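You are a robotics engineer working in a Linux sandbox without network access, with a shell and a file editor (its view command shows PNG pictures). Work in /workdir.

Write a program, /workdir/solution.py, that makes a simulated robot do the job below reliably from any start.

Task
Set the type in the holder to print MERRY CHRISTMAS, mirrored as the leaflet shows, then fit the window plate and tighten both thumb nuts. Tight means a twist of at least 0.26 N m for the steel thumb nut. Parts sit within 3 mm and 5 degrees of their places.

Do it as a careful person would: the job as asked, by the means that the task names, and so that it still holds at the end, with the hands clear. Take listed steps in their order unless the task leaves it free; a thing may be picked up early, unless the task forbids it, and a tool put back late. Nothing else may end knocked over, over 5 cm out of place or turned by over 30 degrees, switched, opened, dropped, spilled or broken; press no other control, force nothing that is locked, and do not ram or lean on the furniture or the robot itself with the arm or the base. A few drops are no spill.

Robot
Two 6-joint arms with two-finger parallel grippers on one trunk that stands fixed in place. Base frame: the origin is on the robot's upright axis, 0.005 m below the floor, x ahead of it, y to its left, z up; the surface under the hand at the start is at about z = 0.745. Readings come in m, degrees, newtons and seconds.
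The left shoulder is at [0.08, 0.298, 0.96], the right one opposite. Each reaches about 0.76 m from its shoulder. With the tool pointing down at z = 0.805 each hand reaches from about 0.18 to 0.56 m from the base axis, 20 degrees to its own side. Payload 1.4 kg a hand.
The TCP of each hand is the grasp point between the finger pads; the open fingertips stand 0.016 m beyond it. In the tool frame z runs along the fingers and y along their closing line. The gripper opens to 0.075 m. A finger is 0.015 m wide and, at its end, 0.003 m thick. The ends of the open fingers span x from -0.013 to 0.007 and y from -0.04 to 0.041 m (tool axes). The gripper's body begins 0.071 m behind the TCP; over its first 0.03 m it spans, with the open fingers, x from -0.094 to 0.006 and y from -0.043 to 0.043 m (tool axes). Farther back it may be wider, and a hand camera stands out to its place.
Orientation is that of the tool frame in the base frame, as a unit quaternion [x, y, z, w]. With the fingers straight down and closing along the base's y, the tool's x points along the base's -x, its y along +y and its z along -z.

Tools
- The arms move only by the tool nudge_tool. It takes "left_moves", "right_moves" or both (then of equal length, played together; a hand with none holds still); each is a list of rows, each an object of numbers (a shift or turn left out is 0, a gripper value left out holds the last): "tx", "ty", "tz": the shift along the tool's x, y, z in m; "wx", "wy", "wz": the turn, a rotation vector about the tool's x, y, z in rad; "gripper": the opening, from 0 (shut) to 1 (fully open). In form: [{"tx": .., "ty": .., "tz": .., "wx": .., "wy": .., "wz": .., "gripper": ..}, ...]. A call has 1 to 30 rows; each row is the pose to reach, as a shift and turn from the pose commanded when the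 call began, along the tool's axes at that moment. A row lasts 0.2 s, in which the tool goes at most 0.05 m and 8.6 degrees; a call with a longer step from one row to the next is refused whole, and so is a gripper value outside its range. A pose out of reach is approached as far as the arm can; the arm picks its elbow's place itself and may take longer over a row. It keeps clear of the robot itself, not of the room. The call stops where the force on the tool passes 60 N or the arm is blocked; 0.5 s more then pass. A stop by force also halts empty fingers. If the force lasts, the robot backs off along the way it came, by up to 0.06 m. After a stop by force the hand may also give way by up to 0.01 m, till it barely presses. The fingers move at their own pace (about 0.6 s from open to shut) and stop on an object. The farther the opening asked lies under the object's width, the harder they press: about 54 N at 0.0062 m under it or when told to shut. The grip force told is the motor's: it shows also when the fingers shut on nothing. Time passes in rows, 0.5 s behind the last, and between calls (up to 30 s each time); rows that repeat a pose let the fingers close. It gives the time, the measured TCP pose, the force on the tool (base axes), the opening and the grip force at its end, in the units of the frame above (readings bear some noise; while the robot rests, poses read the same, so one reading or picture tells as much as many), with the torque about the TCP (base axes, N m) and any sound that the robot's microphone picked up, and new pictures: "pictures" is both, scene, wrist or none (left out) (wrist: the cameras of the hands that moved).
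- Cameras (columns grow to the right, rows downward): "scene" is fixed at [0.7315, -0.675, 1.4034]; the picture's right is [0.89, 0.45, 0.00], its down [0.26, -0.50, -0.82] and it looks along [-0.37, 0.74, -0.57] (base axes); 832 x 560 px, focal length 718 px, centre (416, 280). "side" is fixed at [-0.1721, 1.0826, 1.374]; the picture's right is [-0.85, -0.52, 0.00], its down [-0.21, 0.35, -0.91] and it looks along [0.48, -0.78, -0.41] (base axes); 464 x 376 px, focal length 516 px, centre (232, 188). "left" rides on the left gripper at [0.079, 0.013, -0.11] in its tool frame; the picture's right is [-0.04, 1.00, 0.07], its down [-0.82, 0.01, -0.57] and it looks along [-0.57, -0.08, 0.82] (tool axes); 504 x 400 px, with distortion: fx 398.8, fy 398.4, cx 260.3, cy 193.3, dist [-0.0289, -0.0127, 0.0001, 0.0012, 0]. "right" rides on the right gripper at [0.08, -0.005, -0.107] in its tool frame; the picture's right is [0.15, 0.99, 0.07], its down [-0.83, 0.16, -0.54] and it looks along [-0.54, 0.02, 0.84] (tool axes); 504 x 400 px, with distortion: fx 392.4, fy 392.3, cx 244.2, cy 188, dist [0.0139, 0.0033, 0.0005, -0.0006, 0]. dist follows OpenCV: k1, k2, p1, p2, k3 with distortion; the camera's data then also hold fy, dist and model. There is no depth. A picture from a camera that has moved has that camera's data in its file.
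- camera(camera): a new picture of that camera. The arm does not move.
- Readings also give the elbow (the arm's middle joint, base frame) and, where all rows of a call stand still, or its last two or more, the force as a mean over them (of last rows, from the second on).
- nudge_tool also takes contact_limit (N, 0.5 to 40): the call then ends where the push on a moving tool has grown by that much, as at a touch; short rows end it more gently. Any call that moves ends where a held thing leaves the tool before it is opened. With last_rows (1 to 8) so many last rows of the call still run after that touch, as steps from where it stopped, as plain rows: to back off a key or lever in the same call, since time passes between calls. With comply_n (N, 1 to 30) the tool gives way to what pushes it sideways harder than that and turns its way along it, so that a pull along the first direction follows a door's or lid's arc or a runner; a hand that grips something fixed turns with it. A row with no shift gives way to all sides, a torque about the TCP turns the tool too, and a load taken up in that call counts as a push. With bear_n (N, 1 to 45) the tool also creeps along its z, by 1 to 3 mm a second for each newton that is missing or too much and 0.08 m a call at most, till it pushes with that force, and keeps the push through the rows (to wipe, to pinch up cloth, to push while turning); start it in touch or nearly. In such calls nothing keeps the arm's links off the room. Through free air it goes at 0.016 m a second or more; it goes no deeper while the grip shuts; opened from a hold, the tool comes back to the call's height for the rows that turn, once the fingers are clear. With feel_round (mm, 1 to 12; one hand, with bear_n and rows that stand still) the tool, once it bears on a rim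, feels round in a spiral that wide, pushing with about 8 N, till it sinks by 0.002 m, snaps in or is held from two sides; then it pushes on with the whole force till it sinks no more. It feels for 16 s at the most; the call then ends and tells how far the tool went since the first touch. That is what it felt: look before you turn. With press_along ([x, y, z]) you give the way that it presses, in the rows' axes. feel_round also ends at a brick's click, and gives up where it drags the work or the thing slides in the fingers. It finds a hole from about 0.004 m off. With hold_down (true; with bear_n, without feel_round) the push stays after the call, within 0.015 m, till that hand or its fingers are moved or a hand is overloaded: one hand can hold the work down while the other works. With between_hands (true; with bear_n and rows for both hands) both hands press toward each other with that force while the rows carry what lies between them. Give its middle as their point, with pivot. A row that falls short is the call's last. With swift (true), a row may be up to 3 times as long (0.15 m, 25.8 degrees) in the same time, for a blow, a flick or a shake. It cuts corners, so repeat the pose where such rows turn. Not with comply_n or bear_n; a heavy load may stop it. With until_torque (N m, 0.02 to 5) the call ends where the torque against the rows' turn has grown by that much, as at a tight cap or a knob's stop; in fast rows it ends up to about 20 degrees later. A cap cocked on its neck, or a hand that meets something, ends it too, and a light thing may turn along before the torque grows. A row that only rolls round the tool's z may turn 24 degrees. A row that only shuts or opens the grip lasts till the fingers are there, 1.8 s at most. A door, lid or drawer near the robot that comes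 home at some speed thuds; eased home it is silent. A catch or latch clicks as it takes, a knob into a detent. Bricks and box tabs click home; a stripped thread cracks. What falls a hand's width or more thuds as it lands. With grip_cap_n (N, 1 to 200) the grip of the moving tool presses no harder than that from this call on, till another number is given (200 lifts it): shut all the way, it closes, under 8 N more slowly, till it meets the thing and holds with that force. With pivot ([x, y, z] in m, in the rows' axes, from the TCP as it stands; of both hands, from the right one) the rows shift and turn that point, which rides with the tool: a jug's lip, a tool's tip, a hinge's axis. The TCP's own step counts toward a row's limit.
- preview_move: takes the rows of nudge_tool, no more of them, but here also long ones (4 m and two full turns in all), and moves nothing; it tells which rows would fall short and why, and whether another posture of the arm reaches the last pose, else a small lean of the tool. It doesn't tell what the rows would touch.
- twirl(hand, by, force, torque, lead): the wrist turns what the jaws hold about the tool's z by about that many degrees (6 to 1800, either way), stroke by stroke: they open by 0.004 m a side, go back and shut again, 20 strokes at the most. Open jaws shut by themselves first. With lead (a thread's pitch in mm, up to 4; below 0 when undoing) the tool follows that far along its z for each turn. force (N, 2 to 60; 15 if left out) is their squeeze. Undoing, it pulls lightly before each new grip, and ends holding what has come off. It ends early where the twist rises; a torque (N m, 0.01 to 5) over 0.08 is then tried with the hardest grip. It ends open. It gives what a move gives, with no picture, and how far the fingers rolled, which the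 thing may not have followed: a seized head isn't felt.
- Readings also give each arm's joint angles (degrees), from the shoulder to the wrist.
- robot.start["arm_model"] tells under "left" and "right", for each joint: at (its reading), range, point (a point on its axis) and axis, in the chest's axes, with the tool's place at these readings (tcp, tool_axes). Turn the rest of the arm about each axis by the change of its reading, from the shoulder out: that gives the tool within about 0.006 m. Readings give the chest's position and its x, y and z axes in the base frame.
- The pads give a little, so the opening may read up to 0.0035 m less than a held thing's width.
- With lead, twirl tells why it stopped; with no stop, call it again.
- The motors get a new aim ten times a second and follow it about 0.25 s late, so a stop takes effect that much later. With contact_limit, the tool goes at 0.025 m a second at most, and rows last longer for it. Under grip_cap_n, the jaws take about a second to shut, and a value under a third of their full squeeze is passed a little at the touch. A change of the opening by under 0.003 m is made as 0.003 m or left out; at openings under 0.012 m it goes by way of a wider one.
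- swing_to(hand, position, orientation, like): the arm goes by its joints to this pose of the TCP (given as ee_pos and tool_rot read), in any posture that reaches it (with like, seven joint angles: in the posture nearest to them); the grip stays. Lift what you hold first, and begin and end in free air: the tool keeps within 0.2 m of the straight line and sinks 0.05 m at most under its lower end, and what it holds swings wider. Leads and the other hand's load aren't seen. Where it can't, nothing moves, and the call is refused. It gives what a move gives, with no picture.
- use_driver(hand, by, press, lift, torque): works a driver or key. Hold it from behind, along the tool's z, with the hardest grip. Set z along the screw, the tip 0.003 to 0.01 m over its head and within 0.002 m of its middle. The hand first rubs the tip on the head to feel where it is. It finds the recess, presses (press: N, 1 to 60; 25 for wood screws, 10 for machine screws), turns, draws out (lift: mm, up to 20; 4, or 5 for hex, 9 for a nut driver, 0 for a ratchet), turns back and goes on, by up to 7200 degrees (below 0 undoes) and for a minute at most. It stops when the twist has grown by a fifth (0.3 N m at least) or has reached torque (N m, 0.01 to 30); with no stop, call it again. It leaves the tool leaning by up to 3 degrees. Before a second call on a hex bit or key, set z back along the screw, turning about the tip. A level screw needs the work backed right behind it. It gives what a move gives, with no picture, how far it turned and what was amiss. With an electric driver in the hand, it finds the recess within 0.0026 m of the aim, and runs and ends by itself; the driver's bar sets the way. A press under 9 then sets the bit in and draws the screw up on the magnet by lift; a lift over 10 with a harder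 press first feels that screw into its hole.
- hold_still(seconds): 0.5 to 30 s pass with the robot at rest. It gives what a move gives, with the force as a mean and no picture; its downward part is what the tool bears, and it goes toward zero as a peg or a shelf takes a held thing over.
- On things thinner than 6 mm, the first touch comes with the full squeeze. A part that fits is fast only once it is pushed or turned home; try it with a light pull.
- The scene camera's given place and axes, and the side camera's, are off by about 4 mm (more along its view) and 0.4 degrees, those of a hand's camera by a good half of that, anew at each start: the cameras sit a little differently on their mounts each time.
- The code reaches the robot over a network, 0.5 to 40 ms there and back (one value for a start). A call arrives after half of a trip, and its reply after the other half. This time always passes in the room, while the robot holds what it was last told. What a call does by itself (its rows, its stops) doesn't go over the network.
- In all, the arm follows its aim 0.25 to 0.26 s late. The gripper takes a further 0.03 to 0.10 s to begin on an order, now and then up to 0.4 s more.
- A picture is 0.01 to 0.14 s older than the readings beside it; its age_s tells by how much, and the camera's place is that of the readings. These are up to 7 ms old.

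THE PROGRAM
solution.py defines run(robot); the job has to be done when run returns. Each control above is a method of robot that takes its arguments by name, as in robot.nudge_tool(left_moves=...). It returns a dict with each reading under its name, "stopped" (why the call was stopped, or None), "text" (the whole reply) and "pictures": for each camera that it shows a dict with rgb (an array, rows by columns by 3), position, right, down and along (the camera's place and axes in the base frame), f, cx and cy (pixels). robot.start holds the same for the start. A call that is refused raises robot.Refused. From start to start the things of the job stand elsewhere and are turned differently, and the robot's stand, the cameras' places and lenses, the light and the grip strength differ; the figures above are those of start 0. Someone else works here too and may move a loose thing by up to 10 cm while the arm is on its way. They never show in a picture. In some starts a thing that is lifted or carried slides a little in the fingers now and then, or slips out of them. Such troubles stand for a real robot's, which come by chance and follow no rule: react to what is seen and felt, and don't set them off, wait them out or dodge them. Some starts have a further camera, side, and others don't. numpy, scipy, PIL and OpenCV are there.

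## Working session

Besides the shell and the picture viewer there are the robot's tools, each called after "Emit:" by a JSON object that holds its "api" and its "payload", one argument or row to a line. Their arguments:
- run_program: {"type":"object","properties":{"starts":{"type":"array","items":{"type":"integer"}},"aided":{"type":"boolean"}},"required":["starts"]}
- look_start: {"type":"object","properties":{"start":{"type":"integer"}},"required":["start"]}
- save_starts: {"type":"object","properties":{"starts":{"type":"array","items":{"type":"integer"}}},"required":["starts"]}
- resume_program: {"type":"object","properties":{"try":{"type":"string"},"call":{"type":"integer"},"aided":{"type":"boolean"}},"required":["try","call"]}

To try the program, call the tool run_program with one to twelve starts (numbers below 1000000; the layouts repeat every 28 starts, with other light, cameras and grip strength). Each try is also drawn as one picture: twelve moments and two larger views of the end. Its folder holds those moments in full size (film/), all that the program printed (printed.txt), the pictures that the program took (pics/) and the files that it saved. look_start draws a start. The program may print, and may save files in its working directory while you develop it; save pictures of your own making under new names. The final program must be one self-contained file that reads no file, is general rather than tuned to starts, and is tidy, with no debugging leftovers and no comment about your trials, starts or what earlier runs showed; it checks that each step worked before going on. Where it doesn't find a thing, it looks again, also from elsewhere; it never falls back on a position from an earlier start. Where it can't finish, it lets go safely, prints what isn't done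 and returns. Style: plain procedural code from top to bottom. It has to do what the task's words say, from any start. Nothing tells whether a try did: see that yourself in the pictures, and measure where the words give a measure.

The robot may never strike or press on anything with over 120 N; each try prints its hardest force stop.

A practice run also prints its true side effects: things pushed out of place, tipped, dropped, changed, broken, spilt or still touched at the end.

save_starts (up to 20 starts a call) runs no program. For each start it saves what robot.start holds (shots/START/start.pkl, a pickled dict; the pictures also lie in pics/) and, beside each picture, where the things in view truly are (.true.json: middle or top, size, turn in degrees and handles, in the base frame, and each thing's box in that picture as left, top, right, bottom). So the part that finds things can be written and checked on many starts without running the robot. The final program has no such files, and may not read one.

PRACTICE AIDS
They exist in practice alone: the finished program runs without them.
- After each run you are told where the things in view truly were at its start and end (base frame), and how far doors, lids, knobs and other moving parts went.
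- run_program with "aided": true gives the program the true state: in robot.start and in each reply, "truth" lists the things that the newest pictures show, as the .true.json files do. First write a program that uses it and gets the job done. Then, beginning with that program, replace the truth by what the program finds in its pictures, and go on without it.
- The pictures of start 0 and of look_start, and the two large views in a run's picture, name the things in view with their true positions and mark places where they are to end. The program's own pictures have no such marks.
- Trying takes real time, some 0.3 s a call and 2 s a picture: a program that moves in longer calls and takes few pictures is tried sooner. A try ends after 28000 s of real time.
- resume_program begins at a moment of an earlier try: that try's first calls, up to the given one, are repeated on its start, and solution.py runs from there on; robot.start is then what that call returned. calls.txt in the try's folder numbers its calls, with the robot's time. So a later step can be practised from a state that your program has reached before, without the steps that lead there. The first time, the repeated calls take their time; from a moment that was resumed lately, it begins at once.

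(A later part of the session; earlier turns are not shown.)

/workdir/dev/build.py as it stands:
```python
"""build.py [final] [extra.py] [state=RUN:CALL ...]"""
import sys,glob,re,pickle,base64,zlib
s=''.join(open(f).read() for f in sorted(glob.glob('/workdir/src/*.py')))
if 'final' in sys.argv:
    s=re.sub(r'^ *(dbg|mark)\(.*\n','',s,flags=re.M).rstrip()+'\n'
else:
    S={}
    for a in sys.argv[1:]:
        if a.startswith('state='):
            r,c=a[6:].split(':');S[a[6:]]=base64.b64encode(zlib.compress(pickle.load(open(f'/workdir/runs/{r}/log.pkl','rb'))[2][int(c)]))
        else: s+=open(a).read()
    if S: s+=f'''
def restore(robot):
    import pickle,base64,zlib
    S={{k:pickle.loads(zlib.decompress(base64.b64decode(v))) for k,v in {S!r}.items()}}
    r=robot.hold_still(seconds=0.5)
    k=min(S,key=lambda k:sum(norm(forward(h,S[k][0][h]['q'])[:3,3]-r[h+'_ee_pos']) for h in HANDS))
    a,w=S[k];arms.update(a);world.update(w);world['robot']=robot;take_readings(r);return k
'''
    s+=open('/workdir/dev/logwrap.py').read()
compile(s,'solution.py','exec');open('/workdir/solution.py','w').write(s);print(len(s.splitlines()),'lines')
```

```bash
cd /workdir && cat src/j_handle.py src/k_arrange.py
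```

```text
# ---------------------------------------------------------------- taking and putting down

# One picture of a nut tells neither how far away it is nor how it is turned.
NUT_SPREAD = (0.003, 0.003, 0.0002, 0.002, 0.002, 0.002)


def sight_axes(view, thing):
    """Axes whose z runs from the camera to a thing."""
    line = middle_of(thing) - view["pose"][:3, 3]
    across = np.cross(line, view["pose"][:3, 1])
    axes = np.c_[across, np.cross(line, across), line]
    return axes / norm(axes, axis=0)


def refit(view, thing, spread, reach, axes=np.eye(3), turns=(np.eye(4),)):
    """Find a thing in one view near where it should be. Gives its merit and pose."""
    shape, pose, covers = whole_shape(thing), thing["pose"], covers_for(thing)
    sparse = dict(shape, edges=shape["edges"][::1 + len(shape["edges"]) // 400])
    shifts, trials = square_shifts(reach, 0.001) @ sight_axes(view, thing).T, []
    for start in shift(*middle_of(thing)) @ turns @ shift(*-middle_of(thing)) @ pose:
        start = shift(*shifts[merits([view], sparse, start, shifts, covers).argmax()]) @ start
        found = fit([view], shape, start, spread, (4, 2.5, 1.5), covers, axes, pose)[0]
        trials.append((merit([view], shape, found, covers), found))
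    return max(trials, key=lambda trial: trial[0])


def glide(hand, goal, pace=0.008, width=None):
    """Move in a straight line, by so much in a row."""
    start = tool(hand)
    step = offset(goal, start)
    rows = 2 + int(norm(step * np.repeat((1, 0.12), 3)) / pace)
    shares = np.sin(np.linspace(0, np.pi / 2, rows + 1)[1:]) ** 1.5
    path = readings_for(hand, np.array([displaced(start, step * share) for share in shares]))[0]
    return follow(hand, np.clip(path, *JOINT_RANGE), width)


def above(pose, height):
    return shift(0, 0, height) @ pose


def held_pose(hand):
    return tool(hand) @ arms[hand]["hold"]


def see_held(hand):
    """Measure how the held thing sits in the hand. Gives the view, or None if the thing is not made out.

    It counts as having turned between the pads only if that fits clearly better."""
    arm, thing, pose = arms[hand], arms[hand]["held"], tool(hand)
    if not thing:
        return None
    view, thing["pose"] = look(hand), held_pose(hand)
    nut, step = thing["kind"] == "nut", (8 if thing["kind"] == "block" else 2) * DEG
    score, found = refit(view, thing, NUT_SPREAD if nut else (0.003, 0.002, 0.003, 0.02, 0.03, 0.02), 0.01, pose[:3, :3])
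    for steps in () if nut else ((0, -1, 1), (-2, 2, -3.5, 3.5)):
        turns = [pose_of(np.zeros(3), turn(pose[:3, 1] * count * step)) for count in steps]
        turned = refit(view, thing, (0.003, 0.002, 0.003, 0.02, 0.1 * steps[-1], 0.02), 0.01, pose[:3, :3], turns)
        score, found = turned if turned[0] > score + 0.05 else (score, found)
        if score > 0.42:
            break
    dbg("  held", score, offset(inv(pose) @ found, arm["hold"]) / np.repeat((MM, DEG), 3))
    if score < (0.25 if thing["kind"] == "plate" else 0.33):
        return None
    thing["pose"], arm["hold"] = found, inv(pose) @ found
    return view


def relocate(thing, pose):
    """Note a thing's new pose; what sits in the holder goes with it."""
    thing["pose"] = pose
    for other in seated_things() if thing is world["holder"] else ():
        other["pose"] = pose @ other["seat"]


def confirm(view, thing, reach=0.01, level=False):
    """Tell whether the view shows a resting thing about where it should be, and note where exactly.

    level: its height and tilt are known already."""
    small = thing["kind"] in ("block", "nut")
    spread = np.array((0.003, 0.003, 0.002, 0.02, 0.02, 0.1) if small else (0.005, 0.005, 0.001, 0.005, 0.005, 0.05))
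    spread[2:5] *= 0.01 if level else 1
    if thing["kind"] == "nut":
        score, pose = refit(view, thing, NUT_SPREAD, reach, sight_axes(view, thing))
    else:
        score, pose = refit(view, thing, spread, reach, turns=spin(2, np.array([0, -1, 1]) * (8 if small else 2) * DEG))
    dbg("  confirm", thing["kind"], score, offset(pose, thing["pose"]) / np.repeat((MM, DEG), 3))
    seen = score > (0.38 if small else 0.3) and not (thing["sign"] and proof(view, dict(thing, pose=pose)) < -0.85)
    if seen:
        relocate(thing, pose)
    return seen


def close_on(thing, plan, force=25):
    """Grip a thing as planned, after a last look at it. Tells whether that worked; if not, the hand is clear again."""
    hand, arm = plan["hand"], arms[plan["hand"]]
    travel(hand, above(thing["pose"] @ plan["grip"], 0.04), FULL_OPENING)
    if not confirm(look(hand), thing):
        world["failed"].append(thing["pose"] @ plan["grip"])
        return False
    flat = thing["kind"] == "plate" and thing["pose"][2, 3] < MAT_TOP + 0.005
    pose, slack = above(thing["pose"] @ plan["grip"], 0.002 * flat), np.array([0.001, 0.0014, 2 * DEG, 1.5 * DEG])
    glide(hand, above(pose, 0.024), width=plan["width"] + GAPE)
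    glide(hand, pose)
    if not steer(hand, pose, slack, tries=2):
        steer(hand, pose, slack * (2, 1.2, 2, 2), tries=3, touching=True)
    if flat:
        press(hand, 2.5)
    dbg("  before closing", arm["q"] / DEG, thing["kind"] in ("nut", "block") and pose[2, 2] > -0.85 and (lambda r: (r[0], offset(r[1], thing["pose"])[:3] / MM))((lambda v: refit(v, thing, NUT_SPREAD, 0.008, sight_axes(v, thing)))(look(hand))))
    hold = inv(tool(hand)) @ thing["pose"]
    arm["hold"] = squared(hold) if thing["kind"] == "block" else hold
    width = grip(hand, 0, force)
    dbg("  gripped", width / MM, plan["width"] / MM)
    if 0.3 * plan["width"] < width < plan["width"] + 0.002:
        return True
    world["failed"].append(pose)
    let_go(hand, max(GAPE, plan["width"] + GAPE - width))
    return False


def let_go(hand, gape=GAPE):
    pose, arms[hand]["held"] = tool(hand), None
    grip(hand, arms[hand]["width"] + gape)
    glide(hand, above(pose, 0.045), 0.012)


def take(thing, plan):
    """Pick a thing up as planned. Tells whether the hand then holds it."""
    hand = plan["hand"]
    dbg("TAKE", thing["kind"], thing["sign"], middle_of(thing) / MM, hand, plan["cost"], "to", plan["goal"][:3, 3] / MM, "lean", np.arccos(-(thing["pose"] @ plan["grip"])[2, 2].clip(-1, 1)) / DEG)
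    work_with(hand)
    if not close_on(thing, plan, 200 if thing["kind"] == "plate" else 25):
        return False
    arms[hand]["held"] = thing
    glide(hand, above(tool(hand), 0.045), 0.012)
    if not arms[hand]["held"]:
        world["failed"].append(thing["pose"] @ plan["grip"])
    return bool(arms[hand]["held"])


def carry(hand, goal):
    """Carry the held thing to a pose in the air. Tells whether it is still in the hand."""
    thing = arms[hand]["held"]
    if thing:
        travel(hand, goal @ inv(arms[hand]["hold"]))
        thing["pose"] = held_pose(hand)
    return bool(arms[hand]["held"])


def put_down(hand, goal):
    """Set the held thing down. Tells whether it is then seen there."""
    thing = arms[hand]["held"]
    if not carry(hand, above(goal, 0.03)):
        return False
    see_held(hand)
    glide(hand, above(goal, -0.001) @ inv(arms[hand]["hold"]), 0.006)
    let_go(hand)
    if goal[2, 2] > 0.9:
        foot = apply(goal, thing["shape"]["corners"])[:, 2].min()
        goal = shift(*goal[:2, 3], foot) @ spin(2, heading(goal))
    thing["pose"] = goal
    return confirm(look(hand), thing)


def over_holder(hand):
    """The held thing's pose in the holder's frame."""
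    return inv(world["holder"]["pose"]) @ held_pose(hand)


def tool_for(hand, seat):
    """The tool pose that gives the held thing this pose in the holder's frame."""
    return world["holder"]["pose"] @ seat @ inv(arms[hand]["hold"])


def line_up(hand, seat, slack, point=(0, 0, 0), **options):
    """Steer the held thing to a pose in the holder's frame; the slack holds for a point of the thing."""
    return steer(hand, tool_for(hand, seat), slack, apply(arms[hand]["hold"], point), **options)


def sinks(hand, seat, point=(0, 0, 0)):
    """Lower the held thing gently to a pose in the holder's frame. Tells whether its point gets that low."""
    glide(hand, tool_for(hand, seat), 0.003)
    miss = apply(over_holder(hand), point) - apply(seat, point)
    dbg("  sinks", miss / MM)
    return miss[2] < 0.0023 and bool(arms[hand]["held"])


def rise_to(hand, height, point=(0, 0, 0)):
    """Lift the held thing straight up till its point is so high above the holder."""
    glide(hand, above(tool(hand), height - apply(over_holder(hand), point)[2]), 0.006)


# ---------------------------------------------------------------- bringing things within easy reach

def ready_poses(thing):
    """Poses on free spots from which a thing can go straight to its place in the holder, and their costs."""
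    if thing["kind"] == "plate":
        return plate_stages(thing)
    if thing["kind"] == "nut":
        return handy_poses(thing, np.eye(4), [(hand, upright_grips(thing)[0]) for hand in HANDS if not nut_of(hand)])
    return handy_poses(thing, np.eye(4), zip(HANDS, setting_grips(thing)[::3]))


def laid_flat(block):
    """The attitude of a block on the side that it leans to."""
    sides = [spin(1, 90 * DEG), spin(1, -90 * DEG), spin(0, 98 * DEG), spin(0, -98 * DEG)]
    return max(sides, key=lambda side: side[2, :3] @ block["pose"][2, :3])


def plan_ready(thing, ignored=()):
    """A move that makes a thing ready. What lies or leans is stood up by the wrist, or first laid where that can be done."""
    if thing["kind"] == "plate":
        grips = bar_grips(thing) + corner_grips(thing)
        return plan_move(thing, grips, *ready_poses(thing), ignored=[*ignored, *beneath_plate()])
    grips, (goals, costs), level = carrying_grips(thing), ready_poses(thing), thing["pose"][2, 2]
    if thing["kind"] == "nut" or not is_lying(thing):
        attitude = laid_flat(thing) if thing["kind"] == "block" and level < 0.87 else thing["pose"]
        others, dearer = spot_poses(thing, attitude)
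        return plan_move(thing, grips, np.vstack([goals, others]), np.r_[costs, dearer + 4], ignored=ignored)
    alignment = np.array([-pose[:3, 2] @ thing["pose"][:3, 2] for pose, _, _ in grips])
    axis, corners = np.abs(thing["pose"][2, :2]).argmin(), thing["shape"]["corners"]
    angles = np.array([0, 1, -1, 2, -2]) * (11, 8)[axis] * DEG
    tilts = [above(tilt, -apply(tilt, corners)[:, 2].min()) for tilt in spin(axis, angles)]
    plan = plan_move(thing, [one for one, along in zip(grips, alignment) if along > 0.4 and one[2] < 2.5],
                     np.vstack([goals @ tilt for tilt in tilts]), (costs + 3 * np.abs(angles)[:, None]).ravel(),
                     ignored=ignored)
    steep = sorted((one for one, along in zip(grips, alignment) if along > 0.62), key=lambda one: one[2])[:3]
    goals, costs = handy_poses(thing, laid_flat(thing), itertools.product(HANDS, steep))
    return plan or plan_move(thing, grips, goals, costs, ignored=ignored)


def shunt(thing, plan):
    """Move a thing to a free spot and make sure how it lies afterwards."""
    there = take(thing, plan) and put_down(plan["hand"], plan["goal"])
    if not there or thing["kind"] == "block" and not thing["sign"] and not is_lying(thing):
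        find_again(thing)
    mark("shunted")


def rake(thing):
    """Lay the shut fingers, turned on their side, over a thing at the end of the reach and draw it nearer."""
    hand = min(HANDS, key=lambda hand: norm(middle_of(thing) - SHOULDER[hand]))
    outward = (middle_of(thing) - SHOULDER[hand]) * [1, 1, 0] / distance_out(thing)
    yaw, top = np.arctan2(outward[1], outward[0]), apply(thing["pose"], thing["shape"]["corners"])[:, 2].max()
    point, back = np.r_[middle_of(thing)[:2], top] + 0.018 * outward, shift(*-0.035 * outward)
    grips = [(tool_pose(point, yaw + aside * DEG, pitch * DEG) @ spin(2, roll * DEG) @ shift(*-TIP), 0,
              abs(aside) / 20 + pitch / 8)
             for aside in (-20, -10, 0, 10, 20) for pitch in range(41, 68, 2) for roll in (-100, -85, -65, 65, 85, 100)]
    pose = next((pose for _, _, pose, _ in reachable_grips(grips, [hand]) if readings_for(hand, pose)[1] > 8 * DEG
                 and min(hand_room(hand, one, 0, [thing]) for one in (pose, back @ pose)) > 0.002), None)
    if pose is None:
        return False
    own = inv(thing["pose"]) @ pose
    dbg("RAKE", thing["kind"], middle_of(thing) / MM, readings_for(hand, pose)[0] / DEG)
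    world["failed"].append(pose)
    work_with(hand)
    travel(hand, above(pose, 0.05), FULL_OPENING)
    if confirm(look(hand), thing):
        grip(hand, 0)
        glide(hand, thing["pose"] @ own, 0.006)
        path = readings_for(hand, np.linspace(tool(hand), back @ tool(hand), 8))[0]
        load = -4 * jacobian(hand, path[0], TIP)[2] / STIFFNESS
        follow(hand, np.vstack([np.linspace(path[0], path[0] + load, 5), path + load]))
        glide(hand, above(tool(hand), 0.05))
    find_again(thing)
    return True


def make_ready(things):
    """Do one move toward making one of the things ready, if need be by taking away what hems it in."""
    for thing in things:
        plan = plan_ready(thing)
        cost = plan["cost"] if plan else np.inf
        others = [one for one in loose_things() + loose_things(["plate"]) if one is not thing]
        freer = cost > 2 and plan_ready(thing, others)
        if freer and freer["cost"] < cost - 1.5:
            points = hand_places(freer["hand"], thing["pose"] @ freer["grip"], freer["width"] + GAPE)
            for other in others:
                move = box_distances(points, other).min() < 0.006 and plan_ready(other)
                if move and move["cost"] < cost:
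                    thing, plan, cost = other, move, move["cost"]
        stuck = not plan or failures_near(middle_of(thing)) % 4 == 3
        if stuck and thing["kind"] != "plate" and distance_out(thing) > 0.6 and rake(thing):
            return True
        if plan:
            shunt(thing, plan)
            return True
    return False


def stud_place(side, height):
    return np.array([side * STUD_X, 0, height]) * world["unit"]


def holder_goal():
    """A pose of the holder, wholly on the mat or wholly before it, at which upright hands reach all of it."""
    mat, edge = world["mat"], -world["mat size"][1]
    poses = []
    for across, floor in ((edge + 0.042, MAT_TOP), (edge - 0.064, TABLE_TOP)):
        pose = mat @ shift(0, across, floor - MAT_TOP + HOLDER_HEIGHT * world["unit"])
        poses.append(pose @ shift(-pose[1, 3] / pose[1, 0]))
    on_mat, before = poses
    return shift(max(0.4 - on_mat[0, 3], 0)) @ on_mat if on_mat[0, 3] < 0.43 else shift(min(0.39 - before[0, 3], 0)) @ before


def holder_way(goal):
    """Poses of the holder, two centimetres apart, from where it is to the goal."""
    start = world["holder"]["pose"]
    step = offset(goal, start)
    return [displaced(start, step * share) for share in np.linspace(0, 1, 3 + int(norm(step[:3]) / 0.02))]


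def slide_holder(goal):
    """Take the holder by its studs, one in each hand, and walk it to the goal just above the mat."""
    holder, plans = world["holder"], []
    for hand in HANDS:
        stud = apply(holder["pose"], stud_place(-SIDE[hand], 11))
        grips = [(grip_pose(stud, spin(2, yaw * DEG)[:3, 1], pitch * DEG), 0.012, pitch * DEG)
                 for yaw in range(-60, 61, 15) for pitch in range(0, 56, 5)]
        plans.append(plan_move(holder, grips, goal[None], hands=[hand]))
    if not all(plans):
        raise Unfinished("the holder is out of reach")
    work_with(HANDS[0])
    holding = [plan["hand"] for plan in plans if close_on(holder, plan, 20)]
    if len(holding) == 2:
        carrying = {hand: inv(holder["pose"]) @ tool(hand) for hand in HANDS}
        height = max(holder["pose"][2, 3], goal[2, 3]) + 0.012
        for pose in [above(pose, height - pose[2, 3]) for pose in holder_way(goal)] + [goal]:
            if all(arms[hand]["width"] > 0.002 for hand in HANDS):
                for hand in HANDS:
                    glide(hand, pose @ carrying[hand], 0.015)
                relocate(holder, pose)
    for hand in holding:
        let_go(hand)


def see_holder():
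    """Look at the whole holder from above and note where it is. Gives the view."""
    holder = world["holder"]
    hand = max(HANDS, key=lambda hand: norm(offset(rest_pose(hand), tool(hand))[:3]))
    for reach in (0.12, 0.2, 0):
        for view in close_views(apply(holder["pose"], holder["shape"]["corners"]), 1, hand):
            score, pose, _ = fit_holder(view, whole_shape(holder), holder["pose"], covers_for(holder))
            if score > 0.45:
                covers = [(thing["shape"]["boxes"], pose @ thing["seat"]) for thing in seated_things()] + covers_for(holder)
                relocate(holder, fit([view], holder["shape"], pose, np.repeat((0.001, 0.002), 3), (2.5, 1.5), covers)[0])
                return view
        if reach:
            place = holder["pose"][:2, 3]
            views = views_of_area(np.maximum(place - reach, (0.2, -0.5)), place + reach)[:5]
            poses = holder["pose"] @ spin(2, np.arange(-45, 46, 1.5) * DEG)
            shape = whole_shape(holder)
            relocate(holder, search_outline(views, dict(shape, edges=shape["edges"][::4]), poses, reach, 0.002)[0][1])
    raise Unfinished("the holder was lost from sight")


def bring_holder_near():
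    """Clear a way for the holder and move it to where the hands can work on it."""
    holder, goal = world["holder"], holder_goal()
    for _ in range(30):
        if np.all(np.abs(offset(goal, holder["pose"])) < (0.025, 0.035, 0.005, 2.5 * DEG, 2.5 * DEG, 10 * DEG)):
            world["reserved"] = []
            return
        world["reserved"] = [dict(holder, pose=pose) for pose in holder_way(goal)[1:]]
        in_way = [thing for thing in loose_things() if min(
            box_distances(apply(thing["pose"], thing["shape"]["corners"]), one).min() for one in world["reserved"]) < 0.014]
        dbg("IN WAY", [thing["sign"] for thing in in_way], goal[:3, 3])
        if not in_way:
            slide_holder(goal)
            see_holder()
            mark("slid")
        elif not make_ready(in_way):
            break
    raise Unfinished("the holder could not be brought within reach")
```

```bash
cd /workdir && cat src/l_type.py src/m_plate.py
```

```text
# ---------------------------------------------------------------- setting the type

def slot_seat(slot):
    """A slot's pose in the holder."""
    row, k = slot
    return shift(*np.array([(len(ROWS[row]) // 2 - k) * 17.5, POCKET_Y[row], -POCKET_DEPTH]) * world["unit"])


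def set_blocks():
    return {thing["slot"]: thing for thing in seated_things() if thing["kind"] == "block"}


def off_slot(block):
    """How far along its row a set block is from its place."""
    return (block["seat"] - slot_seat(block["slot"]))[0, 3]


def packed(slot, side):
    """How far from its place a slot's block is when the row is pushed together toward one side (1 or -1)."""
    row, k = slot
    before = k if side > 0 else len(ROWS[row]) - 1 - k
    return side * (POCKET_ENDS[row] - (before + 0.5) * BLOCK_WIDTH) * world["unit"] - slot_seat(slot)[0, 3]


def free_stretch(slot):
    """How far from its place, to either side, a slot's block has room."""
    (row, k), limits = slot, []
    for side in (-1, 1):
        neighbour = set_blocks().get((row, k - side))
        at_end = not 0 <= k - side < len(ROWS[row])
        limits.append(off_slot(neighbour) + side * 0.5 * world["unit"] if neighbour else
                      packed(slot, side) if at_end else side * 0.012)
    return limits


def open_slots():
    """The slots that may be filled next: each row grows from both ends, so that its play is left for the last block."""
    slots = []
    for row, text in enumerate(ROWS):
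        empty = [k for k in range(len(text)) if (row, k) not in set_blocks()]
        slots += [(row, k) for k in sorted(set(empty[:1] + empty[-1:])) if k != len(text) // 2 or len(empty) == 1]
    return slots


def see_face(view, block):
    """Tell whether the view shows a set block's face near where it should be, and note where exactly."""
    holder, face = world["holder"]["pose"], dict(block["shape"], edges=top_edges(block))
    shifts = square_shifts(0.008, 0.0008) @ holder[:3, :3].T
    pose = shift(*shifts[merits([view], face, block["pose"], shifts).argmax()]) @ block["pose"]
    pose = fit([view], face, pose, (0.003, 0.003, 0.0001, 0.002, 0.002, 0.1), (2, 1.5), axes=holder[:3, :3])[0]
    seen = proof(view, dict(block, pose=pose)) > (-0.85 if merit([view], face, pose) > 0.5 else 0.6)
    if seen:
        block.update(pose=pose, seat=inv(holder) @ pose)
    return seen and abs((block["seat"] - slot_seat(block["slot"]))[1, 3]) < 0.0022


def inspect_type():
    """Look how each set block sits. One that a closer look does not show in its pocket either counts as loose again."""
    view = see_holder()
    for block in [block for block in set_blocks().values() if not see_face(view, block)]:
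        dbg("DOUBT", block["slot"])
        views = close_views(middle_of(block), 3)
        if not any(confirm(near, world["holder"]) and see_face(near, block) for near in views) and not plate_is_laid():
            dbg("UNSEATED", block["slot"], (block["seat"] - slot_seat(block["slot"]))[:3, 3] / MM)
            del block["seat"]
            find_again(block)
    dbg("  type", *["%s %.1f %.1f %.0f;" % (b["sign"], off_slot(b) / MM, (b["seat"] - slot_seat(s))[1, 3] / MM, wrap(heading(b["seat"]), np.pi) / DEG) for s, b in sorted(set_blocks().items())])


def shift_block(block, along):
    """Ease a set block off the pocket's floor, move it to so far from its place, and square it."""
    holder = world["holder"]
    way = spin(2, np.pi * (block["seat"][0, 0] < 0))
    change = inv(block["seat"]) @ slot_seat(block["slot"]) @ shift(along, 0, 0.0018) @ way
    plan = plan_move(block, setting_grips(block), block["pose"][None], ignored=[holder] + seated_things())
    dbg("SHIFT", block["slot"], off_slot(block) / MM, along / MM)
    if plan:
        hand = plan["hand"]
        work_with(hand)
        if close_on(block, plan):
            goal = block["pose"] @ change @ inv(arms[hand]["hold"])
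            steer(hand, goal, (0.0005, 0.0009, 2 * DEG, 1 * DEG), tries=5, touching=True)
            let_go(hand, 0.008)
    inspect_type()


def plan_setting(block, slot):
    holder, ways = world["holder"], spin(2, np.array([0, np.pi] if block["sign"] in "HI*" else [0]))
    if block["pose"][2, 2] > 0.99:
        return plan_move(block, setting_grips(block), holder["pose"] @ slot_seat(slot) @ ways, ignored=seated_things())


def insert(hand, slot, bias):
    """Dip the held block's near edge into the pocket, draw it to the wall and its neighbour, and stand it down.

    bias: how far to aim off, along and across the row. Tells whether it went in; if not, it is lifted out again."""
    arm, holder, unit, seat = arms[hand], world["holder"], world["unit"], slot_seat(slot)
    block, outward, (low, high) = arm["held"], np.sign(seat[0, 3]), free_stretch(slot)
    way = spin(2, np.pi * (arm["hold"][0, 0] * SIDE[hand] > 0))
    room = min((high - low) / 2, 0.0045)
    entry = (high - room if outward > 0 else low + room) + bias[0]
    final = packed(slot, outward) + 0.0005 * outward if outward else entry

    def at(along, across, up, tilt=9 * DEG):
        leaning = shift(0, -12.5 * unit) @ spin(0, tilt) @ shift(0, 12.5 * unit)
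        return seat @ shift(along, across * MM + bias[1], (up + POCKET_DEPTH) * unit) @ leaning @ way

    def go(place, sideways, height, **options):
        line_up(hand, place, (sideways * MM, height * MM, 1.5 * DEG, 0.7 * DEG), **options)

    def see_pocket():
        block["pose"] = held_pose(hand)
        confirm(look(hand), holder, 0.003)
        return (inv(seat) @ over_holder(hand))[:3, 3]

    if norm(offset(over_holder(hand), seat)[:3]) > 0.06:
        carry(hand, holder["pose"] @ at(entry, 2.5, 34))
    view = see_held(hand)
    if not (view and confirm(view, holder)):
        return False
    go(at(entry, 2.5, 26), room / MM / 4, 1.5, tries=4)
    if sinks(hand, at(entry, 2.5, 17)) and sinks(hand, at(entry, 2.5, 4)):
        see_pocket()
        go(at(entry, 2.5, 3), 1.2, 2, tries=2, touching=True)
        go(at(entry, 2.5, -2.2), 1.5, 0.9, tries=2, touching=True)
        dbg("  dipped", offset(inv(seat) @ over_holder(hand), way) / np.repeat((MM, DEG), 3))
        go(at(final, -1.3, -2.5), 0.8, 1.2, tries=2, touching=True)
        go(at(final, -1.3, -6.5), 0.5, 1, tries=1, touching=True)
        dbg("  down", offset(inv(seat) @ over_holder(hand), way) / np.repeat((MM, DEG), 3))
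        glide(hand, tool_for(hand, at(final, 0, -8, 0)), 0.004)
        along, across, up = see_pocket()
        dbg("  SEATED", slot, offset(inv(seat) @ over_holder(hand), way) / np.repeat((MM, DEG), 3))
        if up < 0.003 and arm["held"]:
            block.update(slot=slot, seat=seat @ shift(along) @ way)
            relocate(holder, holder["pose"])
            let_go(hand, 0.008)
            return True
    rise_to(hand, 32 * unit)
    return False


def set_aside(hand):
    """Put down what the hand holds, on a free spot. Tells whether it is then seen there."""
    thing = arms[hand]["held"]
    if not thing:
        return False
    goals, costs = plate_stages(thing) if thing["kind"] == "plate" else spot_poses(thing, held_pose(hand))
    costs = costs + strain(hand, goals @ inv(arms[hand]["hold"]))
    return put_down(hand, goals[costs.argmin()])


def set_block(block, slot, plan):
    """Take a block to its slot. If it does not go in, it is put aside and the slot is looked into."""
    hand = plan["hand"]
    if take(block, plan):
        for bias in np.array([(0, 0), (0, -1), (1.2, 1.2), (-1.2, -2)]) * MM:
            if not arms[hand]["held"] or insert(hand, slot, bias):
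                break
    refused, lost = bool(arms[hand]["held"]), "seat" not in block and not set_aside(hand)
    inspect_type()
    if lost:
        find_again(block)
    if refused:
        look_closely((world["holder"]["pose"] @ slot_seat(slot))[:3, 3] + 0.012 * UP)
    mark("set")


def make_gap(slot):
    """If a slot's neighbours leave it too little room, push one of them aside. Tells whether it did."""
    (row, k), (low, high) = slot, free_stretch(slot)
    gains = [(side * (packed(block["slot"], side) - off_slot(block)), side, block) for side in (-1, 1)
             for block in [set_blocks().get((row, k - side))] if block]
    gain, side, block = max(gains, key=lambda one: one[0], default=(0, 0, None))
    if high - low < 0.0032 and gain > 0.0009:
        shift_block(block, packed(block["slot"], side) + side * 0.0005)
        return True
    return False


def true_up_type(slack):
    """Even out the rows till every block is square and within the slack of its place."""
    for _ in range(8):
        errors = {slot: max(abs(off_slot(block)) / slack, abs(wrap(heading(block["seat"]), np.pi)) / (3.5 * DEG))
                  for slot, block in set_blocks().items()}
        if open_slots() or max(errors.values()) < 1:
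            return
        block = set_blocks()[max(errors, key=errors.get)]
        shift_block(block, 0.0006 * np.sign(off_slot(block)))


def set_type():
    """Fill both rows."""
    for _ in range(90):
        if not open_slots():
            true_up_type(0.0021)
        slots = open_slots()
        if not slots:
            return
        bring_holder_near()
        if make_ready([thing for thing in loose_things() if is_over_holder(middle_of(thing))]):
            continue
        blocks = likeliest("block")
        pairs = [(block, (row, k)) for row, k in slots for block in blocks if block["sign"] == ROWS[row][k]]
        plans = [(plan_setting(block, slot), block, slot) for block, slot in pairs]
        plan, block, slot = min((one for one in plans if one[0]), key=lambda one: one[0]["cost"], default=[None] * 3)
        if plan:
            if not make_gap(slot):
                set_block(block, slot, plan)
        elif not make_ready([block for block, _ in pairs] + [block for block in blocks if not block["sign"]]):
            find_all_again()
    raise Unfinished("not every block could be set")


# ---------------------------------------------------------------- fitting the plate

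def edge_grip(plate, x, y, closing, pitch, width, depth=0.0005):
    """A grip on two upright edges of the plate, with the fingers' ends so far below its lower face."""
    unit, height = world["unit"], 0.004 * np.cos(pitch) + 0.006 * abs(np.sin(pitch))
    return plate["pose"] @ grip_pose((x * unit, y * unit, height - depth), closing, pitch), width * unit, abs(pitch)


def tab_grips(plate, end):
    """Grips across a tab, with the camera beyond its end."""
    return [edge_grip(plate, end * STUD_X, 0, (0, -end, 0), pitch * DEG, 34, 0.003) for pitch in (-8, 10, 20, 30)]


def bar_grips(plate):
    """Grips on the middle bar, a little toward the camera so that it sees where a window ends."""
    return [edge_grip(plate, -12 * side, 0, (0, side, 0), pitch * DEG, 20.6)
            for pitch in (10, 20, 0, 30, 40, -10, -20, -30) for side in (1, -1)]


def corner_grips(plate):
    """Grips on a corner, with one finger in a window."""
    return [edge_grip(plate, end * (window + 97.5) / 2, y, (side, 0, 0), pitch * DEG, 97.5 - window, 0.003)
            for y, window in ((-24.4, 81.5), (24.4, 64)) for end in (1, -1) for side in (1, -1) for pitch in range(16, 57, 4)]


def beneath_plate():
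    """What the plate may be lying on."""
    return [world["holder"]] + seated_things() + things_of("battens")


def plate_room(plate, pose):
    """The plate's clearance at a pose."""
    points = apply(pose, level_grid((-140, -50), (141, 51), 2, 20.0).reshape(-1, 3) * world["unit"])
    return clearance(points, [plate]) if in_work_area(points).all() and points[:, 0].min() > 0.22 else -1


def over_type():
    """The pose in which the plate is held just above the type."""
    return above(world["holder"]["pose"], 25 * world["unit"])


def plate_stages(plate):
    """Free, level places for the plate, and their costs: low where a hand can take it by its bar to the holder."""
    spots = level_grid((0.3, -0.45), (0.61, 0.451), 0, 0.03).reshape(-1, 3)
    spots[:, 2] = floor_at(spots)
    poses = (shift(*spots.T)[:, None] @ spin(2, heading(world["mat"]) + np.arange(0, 360, 15) * DEG)).reshape(-1, 4, 4)
    core, rim = (off_mat((CORNERS * size * world["unit"]) @ np.swapaxes(poses[:, :3, :3], 1, 2) + poses[:, None, :3, 3])
                 for size in ((60, 25, 0), (140, 50, 0)))
    poses = poses[(core.max(1) < 0) | (rim.min(1) > 0) & (core.min(1) > 0.025)]
    costs = np.full(len(poses), np.inf)
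    for hand, (pose, _, cost) in itertools.product(HANDS, bar_grips(plate)[:6]):
        own = inv(plate["pose"]) @ pose
        costs = np.minimum(costs, cost + min(2 * strain(hand, over_type() @ own), 8) + 3 * strain(hand, poses @ own))
    good = [k for k in np.flatnonzero(np.isfinite(costs)) if plate_room(plate, poses[k]) > 0.008]
    return poses[good], costs[good]


def lay_plate(hand):
    """Hold the plate close over the type, its holes above the studs, and let it slide down. Tells whether it did."""
    carry(hand, above(over_type(), 0.018))
    for height, reach in ((29, 0.01), (26, 0.003), (25, 0.003)):
        view = see_held(hand)
        if not (view and confirm(view, world["holder"], reach)):
            return False
        dbg("  plate over", offset(over_holder(hand), np.eye(4)) / np.repeat((MM, DEG), 3))
        line_up(hand, shift(0, 0, height * world["unit"]), (0.0004, 0.0015, 0.8 * DEG, 0.15 * DEG))
    let_go(hand, 0.005)
    return True


def hole_miss(hand):
    """How far the plate's hole at a hand's side is from the foot of its stud, in the holder's axes."""
    hole = stud_place(-SIDE[hand], 0)
    return apply(inv(world["holder"]["pose"]) @ world["plate"]["pose"], hole) - hole


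def plate_is_laid():
    return all(norm(hole_miss(hand)[:2]) < 0.025 for hand in HANDS)


def ease_plate(hand):
    """Lift the plate's end at the hand's side a little, and lower it again with its hole over the stud."""
    holder, plate, unit, end = world["holder"], world["plate"], world["unit"], -SIDE[hand]
    hole, far = stud_place(end, 0), hole_miss(OTHER[hand])
    aims = [(0.3, 0), (1.8, 0), (0.3, 1.4), (0.3, -1.4), (-1.3, 0), (3.3, 0), (-2.8, 0)]

    def at(outward, across, up):
        tilt, yaw = np.array([far[2] - up * unit, across * MM - far[1]]) / (2 * hole[0])
        return shift(*hole + [end * outward * MM, across * MM, up * unit]) @ spin(2, yaw) @ spin(1, tilt) @ shift(*-hole)

    plan = plan_move(plate, tab_grips(plate, end), plate["pose"][None], hands=[hand], ignored=[holder] + seated_things())
    work_with(hand)
    dbg("EASE", hand, hole_miss(hand) / MM, far / MM)
    if plan and close_on(plate, plan):
        arms[hand]["held"] = plate
        for outward, across in aims[:1 if abs(far[1]) > 0.003 else None]:
            rise_to(hand, 26 * unit, hole)
            view = see_held(hand)
            if view:
                confirm(view, holder, 0.006)
            elif not arms[hand]["held"]:
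                break
            line_up(hand, at(outward, across, 24), (0.0005, 0.0012, 1 * DEG, 0.3 * DEG), hole, tries=5, touching=True)
            if sinks(hand, at(outward, across, 11), hole):
                break
        let_go(hand)


def inspect_plate():
    """Look how the plate lies. Tells whether it is on the holder, be it down or still on top of studs or type."""
    holder, plate, trials = world["holder"], world["plate"], []
    seat = inv(holder["pose"]) @ plate["pose"]
    seat = shift(*seat[:2, 3]) @ spin(2, heading(seat))
    plate["pose"] = above(holder["pose"] @ seat, 0.01)
    view = see_holder()
    for up, tilt in ((0, 0), (16.5, 0), (22, 0), (9, 4.3), (9, -4.3)):
        plate["pose"] = above(holder["pose"] @ seat, up * world["unit"]) @ spin(1, tilt * DEG)
        trials.append(refit(view, plate, (0.005, 0.005, 0.0001, 0.001, 0.001, 0.05), 0.016))
    score, plate["pose"] = max(trials, key=lambda trial: trial[0])
    dbg("  PLATE", np.array([trial[0] for trial in trials]), offset(inv(holder["pose"]) @ plate["pose"], np.eye(4)) / np.repeat((MM, DEG), 3))
    return score > 0.4


def fit_plate():
    """Bring the plate within easy reach and the right way round, and lay it over the type."""
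    plate = world["plate"]
    for count in range(20):
        if plate_is_laid():
            high = [hand for hand in HANDS if hole_miss(hand)[2] > 0.008 or norm(hole_miss(hand)[:2]) > 0.004]
            if not high:
                plate["seat"] = np.eye(4)
                inspect_type()
                true_up_type(0.0026)
                return
            ease_plate(high[count % len(high)])
        else:
            set_type()
            plan = plan_move(plate, bar_grips(plate), over_type()[None], ignored=beneath_plate())
            if not plan and make_ready([plate]):
                continue
            if plan and not (take(plate, plan) and lay_plate(plan["hand"])) and set_aside(plan["hand"]):
                inspect_type()
                continue
        mark("plate")
        if not (plate_is_laid() and inspect_plate()):
            find_again(plate)
            if plate_is_laid():
                inspect_plate()
    raise Unfinished("the plate did not go on")
```

```bash
cd /workdir && cat src/n_nuts.py src/o_run.py dev/r2.py dev/logwrap.py; ls runs | tail -30
```

```text
# ---------------------------------------------------------------- the thumb nuts

def upright_grips(nut):
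    return [(grip_pose(nut["pose"][:3, 3] + [0, 0, 0.0055], spin(2, yaw * DEG)[:3, 1], 0), 2 * NUT_RADIUS * world["unit"], 0)
            for yaw in range(0, 360, 15)]


def nut_of(hand):
    """The nut on the stud at a hand's side, or None."""
    return next((thing for thing in seated_things() if thing.get("stud") == hand), None)


def on_stud(hand, height):
    """The point so many units above the holder on the axis of the stud at a hand's side."""
    return apply(world["holder"]["pose"], stud_place(-SIDE[hand], height))


def upright(tips, yaw):
    """Tool poses straight down with the fingers' ends round given points."""
    return shift(*np.transpose(tips)) @ spin(2, yaw) @ spin(1, np.pi) @ shift(*-PADS)


def pads_of(hand):
    return apply(tool(hand), PADS)


def yaw_of(hand):
    return heading(tool(hand) @ spin(1, np.pi))


def stroke_ends(hand):
    """The yaws at which a clockwise stroke of up to 160 degrees round the hand's stud begins and ends."""
    yaws = np.arange(170, -171, -2) * DEG
    q, room = readings_for(hand, upright(on_stud(hand, NUT_HEIGHT), yaws))
    yaws = yaws[(room > 7 * DEG) & (body_room(hand, q) > 0.012)]
    if len(yaws) < 45:
        raise Unfinished("a stud is out of reach")
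    middle, half = (yaws[0] + yaws[-1]) / 2, min((yaws[0] - yaws[-1]) / 2, 80 * DEG)
    return middle + half, middle - half


def roll_to(hand, tips, yaw):
    """Turn the upright hand about its own axis while the fingers' ends go to a point."""
    start, first = pads_of(hand), yaw_of(hand)
    shares = ramp(abs(yaw - first) / (7.2 * DEG))
    path = upright(start + np.minimum(4 * shares, 1)[:, None] * (tips - start), first + shares * (yaw - first))
    follow(hand, readings_for(hand, path)[0])


def start_nut(hand):
    """Slip the held nut over the stud and give it a first turn. Tells whether it did.

    The nut first touches the plate, which tells how high it is."""
    holder, nut, arm, unit = world["holder"], arms[hand]["held"], arms[hand], world["unit"]
    tip, corner = stud_place(-SIDE[hand], STUD_HEIGHT), np.array([-86 * SIDE[hand], 24, PLATE_THICKNESS]) * unit

    def at(place, x, y, up):
        yaw = heading(spin(1, np.pi) @ arm["hold"]) - heading(holder["pose"]) - 25 * DEG * SIDE[hand]
        return shift(*place + np.array([x, y, up]) * MM) @ spin(2, yaw)

    def sees_holder(reach, level):
        return arm["held"] and confirm(see_held(hand) or look(hand), holder, reach, level)

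    if not (carry(hand, holder["pose"] @ at(corner, 0, 0, 30)) and sees_holder(0.01, False)):
        return False
    line_up(hand, at(corner, 0, 0, 20), (0.0015, 0.003, 1 * DEG, 3 * DEG), tries=2)
    sinks(hand, at(corner, 0, 0, -7))
    gap = over_holder(hand)[2, 3] - corner[2]
    if gap > 0.009:
        del world["plate"]["seat"]
        return False
    arm["hold"] = above(arm["hold"], gap)
    rise_to(hand, tip[2] + 0.007)
    line_up(hand, at(tip, 0, 0, 6), (0.003, 0.002, 1 * DEG, 3 * DEG), tries=2)
    for x, y in [(0, 0)] + circle(1.5, 6)[::2] + circle(1.5, 6)[1::2] + circle(3, 8):
        if not sees_holder(0.004, True):
            return False
        line_up(hand, at(tip, x, y, 2.5), (0.0006, 0.001, 1 * DEG, 3 * DEG), tries=4)
        sinks(hand, at(tip, x, y, -8))
        if arm["held"] and over_holder(hand)[2, 3] < tip[2] - 0.003:
            roll_to(hand, pads_of(hand) - [0, 0, 0.004], stroke_ends(hand)[1])
            nut.update(stud=hand, seat=at(tip, 0, 0, -6), twists=[])
            let_go(hand)
            return True
        rise_to(hand, tip[2] + 0.004)
    return False


def place_nuts():
    """Start a nut on each stud."""
    holder = world["holder"]
    for count in range(24):
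        hands, nuts = [hand for hand in HANDS if not nut_of(hand)], likeliest("nut")
        if not hands:
            return
        bring_holder_near()
        yaws = spin(2, np.arange(0, 360, 30) * DEG)
        plans = [(plan_move(nut, upright_grips(nut), shift(*on_stud(hand, STUD_HEIGHT)) @ yaws, 0, [hand], [holder]), nut)
                 for hand in hands for nut in nuts if nut["pose"][2, 2] > 0.995]
        plan, nut = min((one for one in plans if one[0]), key=lambda one: one[0]["cost"], default=(None, None))
        if plan and plan["cost"] < 1 + count / 6:
            hand = plan["hand"]
            known = take(nut, plan) and start_nut(hand) or set_aside(hand)
            see_holder()
            if not known:
                find_again(nut)
            if "seat" not in world["plate"]:
                inspect_plate()
                fit_plate()
            mark("nut")
        elif not make_ready(nuts):
            find_all_again()
    raise Unfinished("the thumb nuts did not go on")


def open_round_nut(hand, gape=GAPE):
    grip(hand, 2 * NUT_RADIUS * world["unit"] + gape)


def hold_down(hand):
    """Press the fingers' ends on the plate, close beside the nut, so that the holder stays put."""
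    open_round_nut(hand, 0.003)
    glide(hand, above(tool(hand), on_stud(hand, 0)[2] - pads_of(hand)[2]), 0.004)
    press(hand, 18)


def stand_on_plate(hand):
    """Bring the fingers down round the nut on the hand's stud. Tells whether they got to the plate."""
    yaw = -10 * DEG * SIDE[hand]
    travel(hand, upright(on_stud(hand, 45), yaw), FULL_OPENING)
    if not confirm(look(hand), world["holder"], 0.014):
        return False
    glide(hand, upright(on_stud(hand, 11), yaw), width=2 * NUT_RADIUS * world["unit"] + GAPE)
    steer(hand, upright(on_stud(hand, 9), yaw), (0.001, 0.002, 1.5 * DEG, 4 * DEG), PADS, tries=3)
    hold_down(hand)
    dbg("  standing", hand, (pads_of(hand) - on_stud(hand, PLATE_THICKNESS)) / MM)
    return pads_of(hand)[2] < on_stud(hand, PLATE_THICKNESS + 6)[2]


def centre_on(hand, axis):
    """A guessed point of the gripped nut's axis, moved to half way between the pads."""
    closing = tool(hand)[:3, 1] * [1, 1, 0]
    return axis + closing * ((pads_of(hand) - axis) @ closing)


def grasp_nut(hand, axis, yaw):
    """Open the fingers, turn them to a yaw round a point of the nut's axis, and grip. Tells whether they hold the nut."""
    open_round_nut(hand)
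    roll_to(hand, axis, yaw)
    steer(hand, upright(axis, yaw), (0.0015, 0.0013, 2 * DEG, 4 * DEG), PADS, tries=2, touching=True)
    return abs(grip(hand, 0) - 2 * NUT_RADIUS * world["unit"] + 0.001) < 0.003


def run_down(hand, axis):
    """Turn the gripped nut through a stroke, in parts, till it resists. Gives the axis as felt, and whether it did."""
    arm, height = arms[hand], pads_of(hand)[2] - 0.001
    for yaw in np.linspace(yaw_of(hand), stroke_ends(hand)[1], 5)[1:]:
        roll_to(hand, np.r_[axis[:2], height], yaw)
        dbg("  part", (arm["q"][5] - arm["aim"][5]) / DEG, arm["width"] / MM, (pads_of(hand) - axis) / MM, axis / MM, pads_of(OTHER[hand]) / MM)
        if arm["unsure"] or arm["q"][5] - arm["aim"][5] > -0.2 * DEG:
            return axis, True
        axis = centre_on(hand, axis)
    return axis, False


def twist_home(hand):
    """Twist the gripped nut on, step by step, for as long as it resists. Gives the twist that it bore.

    The readings rise and fall as the knurls slip past the pads."""
    twists = [press(hand, 4, 0.65)]
    for _ in range(10):
        twists.append(press(hand, 4, 0.65))
        borne = sorted(twists[-5:])[-2]
        dbg("  twist", np.array(twists[-2:]), yaw_of(hand) / DEG, arms[hand]["width"] / MM, pads_of(hand) / MM, pads_of(OTHER[hand]) / MM)
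        if max(twists[-2:]) < ROLL_FRICTION + 0.03 or borne > FIRM:
            break
    press(hand, 0)
    return borne


def is_tight(nut):
    """Whether the nut bore a firm twist in the last grip or, where the pads slip, enough of a twist in the last three."""
    twists = [0, 0, 0] + nut["twists"]
    return twists[-1] > FIRM or min(twists[-3:]) > TIGHT + ROLL_FRICTION


def screw_down(hand):
    """Tighten the nut that the hand stands over as far as it goes. Tells whether the hand then stands on the plate again."""
    nut, first = nut_of(hand), stroke_ends(hand)[0]
    press(hand, 1)
    axis, resists, hard_grips = pads_of(hand) + [0, 0, 0.004], is_tight(nut), 0
    for _ in range(28):
        if arms[OTHER[hand]]["unsure"]:
            press(OTHER[hand], 18)
        for yaw in (first - 80 * DEG, first - 10 * DEG) if resists else [first]:
            if not grasp_nut(hand, axis, yaw):
                return False
            axis = centre_on(hand, axis)
        if resists:
            nut["twists"].append(twist_home(hand))
            resists = nut["twists"][-1] > ROLL_FRICTION + 0.1
            hard_grips += resists
            if is_tight(nut) or hard_grips > 5:
                open_round_nut(hand)
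                roll_to(hand, axis, -10 * DEG * SIDE[hand])
                hold_down(hand)
                return True
        if not resists:
            axis, resists = run_down(hand, axis)
    return False


def nut_is_on(hand):
    """Look whether there is a nut on the hand's stud."""
    holder, shape = world["holder"], nut_of(hand)["shape"]
    shifts = (square_shifts(0.001, 0.0005)[:, None] + np.arange(-0.002, 0.015, 0.0005)[:, None] * UP).reshape(-1, 3)
    work_with(hand)
    for yaw in (0, -40 * DEG * SIDE[hand]):
        travel(hand, upright(on_stud(hand, 50), yaw), FULL_OPENING)
        view = look(hand)
        confirm(view, holder)
        scores = merits([view], shape, shift(*on_stud(hand, PLATE_THICKNESS)), shifts)
        dbg("  NUT", hand, scores.max(), shifts[scores.argmax()] / MM)
        if scores.max() > 0.33:
            return True
    return False


def tighten_nuts():
    """Each hand tightens its nut while the other holds the holder down; then both nuts are tried once more."""
    for _ in range(5):
        place_nuts()
        work_with(HANDS[0])
        done = all(stand_on_plate(hand) for hand in HANDS) and all(screw_down(hand) for hand in 2 * HANDS)
        mark("screwed")
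        for hand in HANDS:
            if pads_of(hand)[2] < on_stud(hand, 30)[2]:
                press(hand, 0)
                open_round_nut(hand)
                glide(hand, above(tool(hand), 0.045), 0.012)
        if done and all(is_tight(nut_of(hand)) for hand in HANDS):
            return
        see_holder()
        for hand in HANDS:
            if not nut_is_on(hand):
                find_again(nut_of(hand))
    raise Unfinished("a thumb nut is not tight")


# ---------------------------------------------------------------- the job

def find_parts():
    for _ in range(3):
        world["sightings"] = []
        if all(calibrate(hand) for hand in HANDS):
            survey()
            dbg("FOUND", "".join(t["sign"] or "?" for t in things_of("block")), len(things_of("nut")), world["plate"]["merit"])
            return
    raise Unfinished("the arms could not be calibrated")


def clear_hands():
    """Put down whatever is held, open the fingers and take both hands away from the work."""
    for hand in HANDS:
        if arms[hand]["held"]:
            set_aside(hand)
        elif lowest(hand, tool(hand)) < TRAVEL_HEIGHT - 0.02:
            let_go(hand, 0.006)
    for hand in HANDS:
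        travel(hand, rest_pose(hand))


def run(robot):
    steps = [("finding the parts", find_parts), ("setting the type", set_type), ("fitting the plate", fit_plate),
             ("tightening the thumb nuts", tighten_nuts)]
    wake(robot)
    try:
        while steps:
            steps[0][1]()
            mark(steps[0][0])
            print("Done:", steps.pop(0)[0])
    except (Unfinished, robot.Refused) as trouble:
        print(f"Not done: {', '.join(name for name, _ in steps)} ({trouble})")
    clear_hands()


def undo_test():
    work_with('left');see_holder()
    work_with('left')
    if not all(stand_on_plate(h) for h in HANDS): return
    for h in HANDS:
        press(h,1);axis=pads_of(h)+[0,0,0.004];first,last=stroke_ends(h)
        for yaw in (last+90*DEG,last+20*DEG): grasp_nut(h,axis,yaw);axis=centre_on(h,axis)
        out=[];y0=yaw_of(h)
        for k in range(5):
            t=press(h,4,-0.65);out.append('%.0f:%.2f'%((yaw_of(h)-y0)/DEG,-t))
        print('undo',h,*out)
        press(h,0);open_round_nut(h);roll_to(h,axis,-10*DEG*SIDE[h]);hold_down(h)
    for h in HANDS: press(h,0);open_round_nut(h);glide(h,above(tool(h),0.045),0.012)
_job=run
def run(robot):
    _job(robot);mark('end')
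    if all(nut_of(h) for h in HANDS):
        print([np.round(nut_of(h)['twists'],2).tolist() for h in HANDS])
        undo_test();clear_hands()

# ---- development logging
import pickle as _pk, time as _tm, traceback as _tb, builtins as _bi
_LOG=[];_STATE={};_TXT=open('dbg.txt','w',buffering=1);_PF=open('pics.bin','wb')
def _put(b):
    o=_PF.tell();_PF.write(b.tobytes());return (o,len(b))
def dbg(*a):
    with np.printoptions(precision=2,suppress=True,linewidth=200):
        _TXT.write('[%d] '%len(_LOG)+' '.join('%.3g'%x if isinstance(x,(float,np.floating)) else str(x) for x in a)+'\n')
class _Rec:
    def __init__(s,r): s._r=r;s.start=r.start;s.Refused=r.Refused
    def __getattr__(s,n):
        def f(**k):
            try: r=getattr(s._r,n)(**k)
            except s._r.Refused as e:
                _LOG.append((n,k,str(e)));dbg('REFUSED',n,e);raise
            _LOG.append((n,k,_pack(r)))
            if r.get('stopped'): dbg('STOPPED',r['stopped'])
            odd={a:b for a,b in r.items() if not a.startswith(('left_','right_','chest','left joints allow','right joints allow')) and a not in('stopped','text','pictures','clock','taken','truth')}
            if odd: dbg('SAID',n,odd)
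            return r
        return f
def _pack(r):
    d={a:b for a,b in r.items() if a not in('text','pictures','truth')}
    d['pictures']={k:dict(c,rgb=_put(cv2.imencode('.png',c['rgb'])[1])) for k,c in r.get('pictures',{}).items()}
    return d
def mark(name):
    _STATE[len(_LOG)]=_pk.dumps((arms,{k:v for k,v in world.items() if k not in('robot','views')}));dbg('MARK',name)
_run=run
def run(robot):
    t=_tm.time();c=_tm.process_time()
    try: _run(_Rec(robot))
    except Exception: dbg(_tb.format_exc());_bi.print(_tb.format_exc()[-300:])
    _bi.print('real %.0f cpu %.0f MB %d'%(_tm.time()-t,_tm.process_time()-c,__import__('resource').getrusage(0).ru_maxrss/1024))
    _pk.dump((_pack(robot.start),_LOG,_STATE),open('log.pkl','wb'));_PF.close()
030_start20
030_start24
030_start25
030_start27
030_start5
030_start6
031_start18
031_start2
031_start20
031_start27
031_start29
031_start31
031_start32
031_start35
031_start36
031_start37
031_start46
031_start48
032_start18
032_start20
032_start31
032_start39
032_start41
032_start43
032_start44
032_start46
032_start48
032_start49
032_start51
032_start59
```

```bash
cd /workdir && python - <<'E'
s=open('dev/r3.py').read().split('\n')
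s[2]="    if int(robot.start['left_ee_pos'][0]*1e4)%3==0:"
open('dev/r3.py','w').write('\n'.join(s))
E
python dev/build.py dev/r3.py; cat dev/names.py; python dev/build.py final; python dev/names.py; df -h /workdir | tail -1; du -sh runs
```

```text
2644 lines
"""undefined / unused global names in solution.py"""
import symtable,builtins,sys,ast
src=open('/workdir/solution.py').read();t=symtable.symtable(src,'s','exec')
defined={s.get_name() for s in t.get_symbols() if s.is_assigned() or s.is_imported() or s.is_namespace()}
used=set()
def walk(t):
    for s in t.get_symbols():
        if s.is_referenced() and (s.is_global() or t.get_type()=='module'):
            used.add(s.get_name())
            if s.get_name() not in defined and not hasattr(builtins,s.get_name()): print('UNDEFINED',s.get_name(),'in',t.get_name())
    for c in t.get_children(): walk(c)
walk(t);print('unused globals:',sorted(defined-used))
tree=ast.parse(src);F={f.name:f for f in tree.body if isinstance(f,ast.FunctionDef)}
for f in F.values():
    st={n.id for n in ast.walk(f) if isinstance(n,ast.Name) and isinstance(n.ctx,ast.Store)}|{a.arg for a in f.args.args}
    ld={n.id for n in ast.walk(f) if isinstance(n,ast.Name) and isinstance(n.ctx,ast.Load)}
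    if st-ld-{'_'}: print('unused locals',f.name,st-ld-{'_'})
    for c in ast.walk(f):
        if isinstance(c,ast.Call) and isinstance(c.func,ast.Name) and c.func.id in F:
            if c.func.id in st: print('SHADOWED',f.name,c.func.id);continue
            g=F[c.func.id].args
            if any(isinstance(a,ast.Starred) for a in c.args) or g.vararg: continue
            n=len(c.args)+sum(k.arg in [a.arg for a in g.args] for k in c.keywords)
            if not len(g.args)-len(g.defaults)<=n<=len(g.args): print('ARGS',f.name,c.func.id,c.lineno)
print('long lines:',sum(len(l)>130 for l in src.splitlines() if 'dbg(' not in l))
2552 lines
unused globals: ['run']
long lines: 0
/dev/vda        252G   12G   70G  15% /
11G	runs
```

```bash
cd /workdir && python dev/build.py dev/r3.py; cat dev/g.sh dev/s.sh
```

```text
2644 lines
#!/bin/bash
# g.sh run from to pattern [width]
awk -v a=$2 -v b=$3 '{if(match($0,/^\[[0-9]+\]/))n=substr($0,2,RLENGTH-2)+0; if(n>=a&&n<=b)print}' /workdir/runs/$1/dbg.txt | grep -E "$4" | sed -E 's/np.float64//g;s/array//g;s/([1-9][0-9]*\.[0-9])[0-9]+/\1/g;s/([0-9]{3})\.[0-9]*/\1/g;s/(0\.[0-9]{2})[0-9]+/\1/g;s/\[ +/[/g;s/ +\]/]/g' | tr -s ' ' | cut -c1-${5:-160}
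#!/bin/bash
# s.sh run from-pattern lines [pattern]
bash /workdir/dev/g.sh $1 0 99999 "${4:-inspected|FOUND|TAKE|RAKE|gripped|confirm|STOPPED|held|FIND}" 112 | sed -n "/$2/,\$p" | sed -E 's/(confirm [a-z]+ [0-9.]+ \[[^ ]+ [^ ]+ [^ ]+).*/\1]/; s/None,? //; s/[()]//g; s/STOPPED stopped//; s/; the comm.*//' | grep -v SAID | head -$3 | paste - -
```

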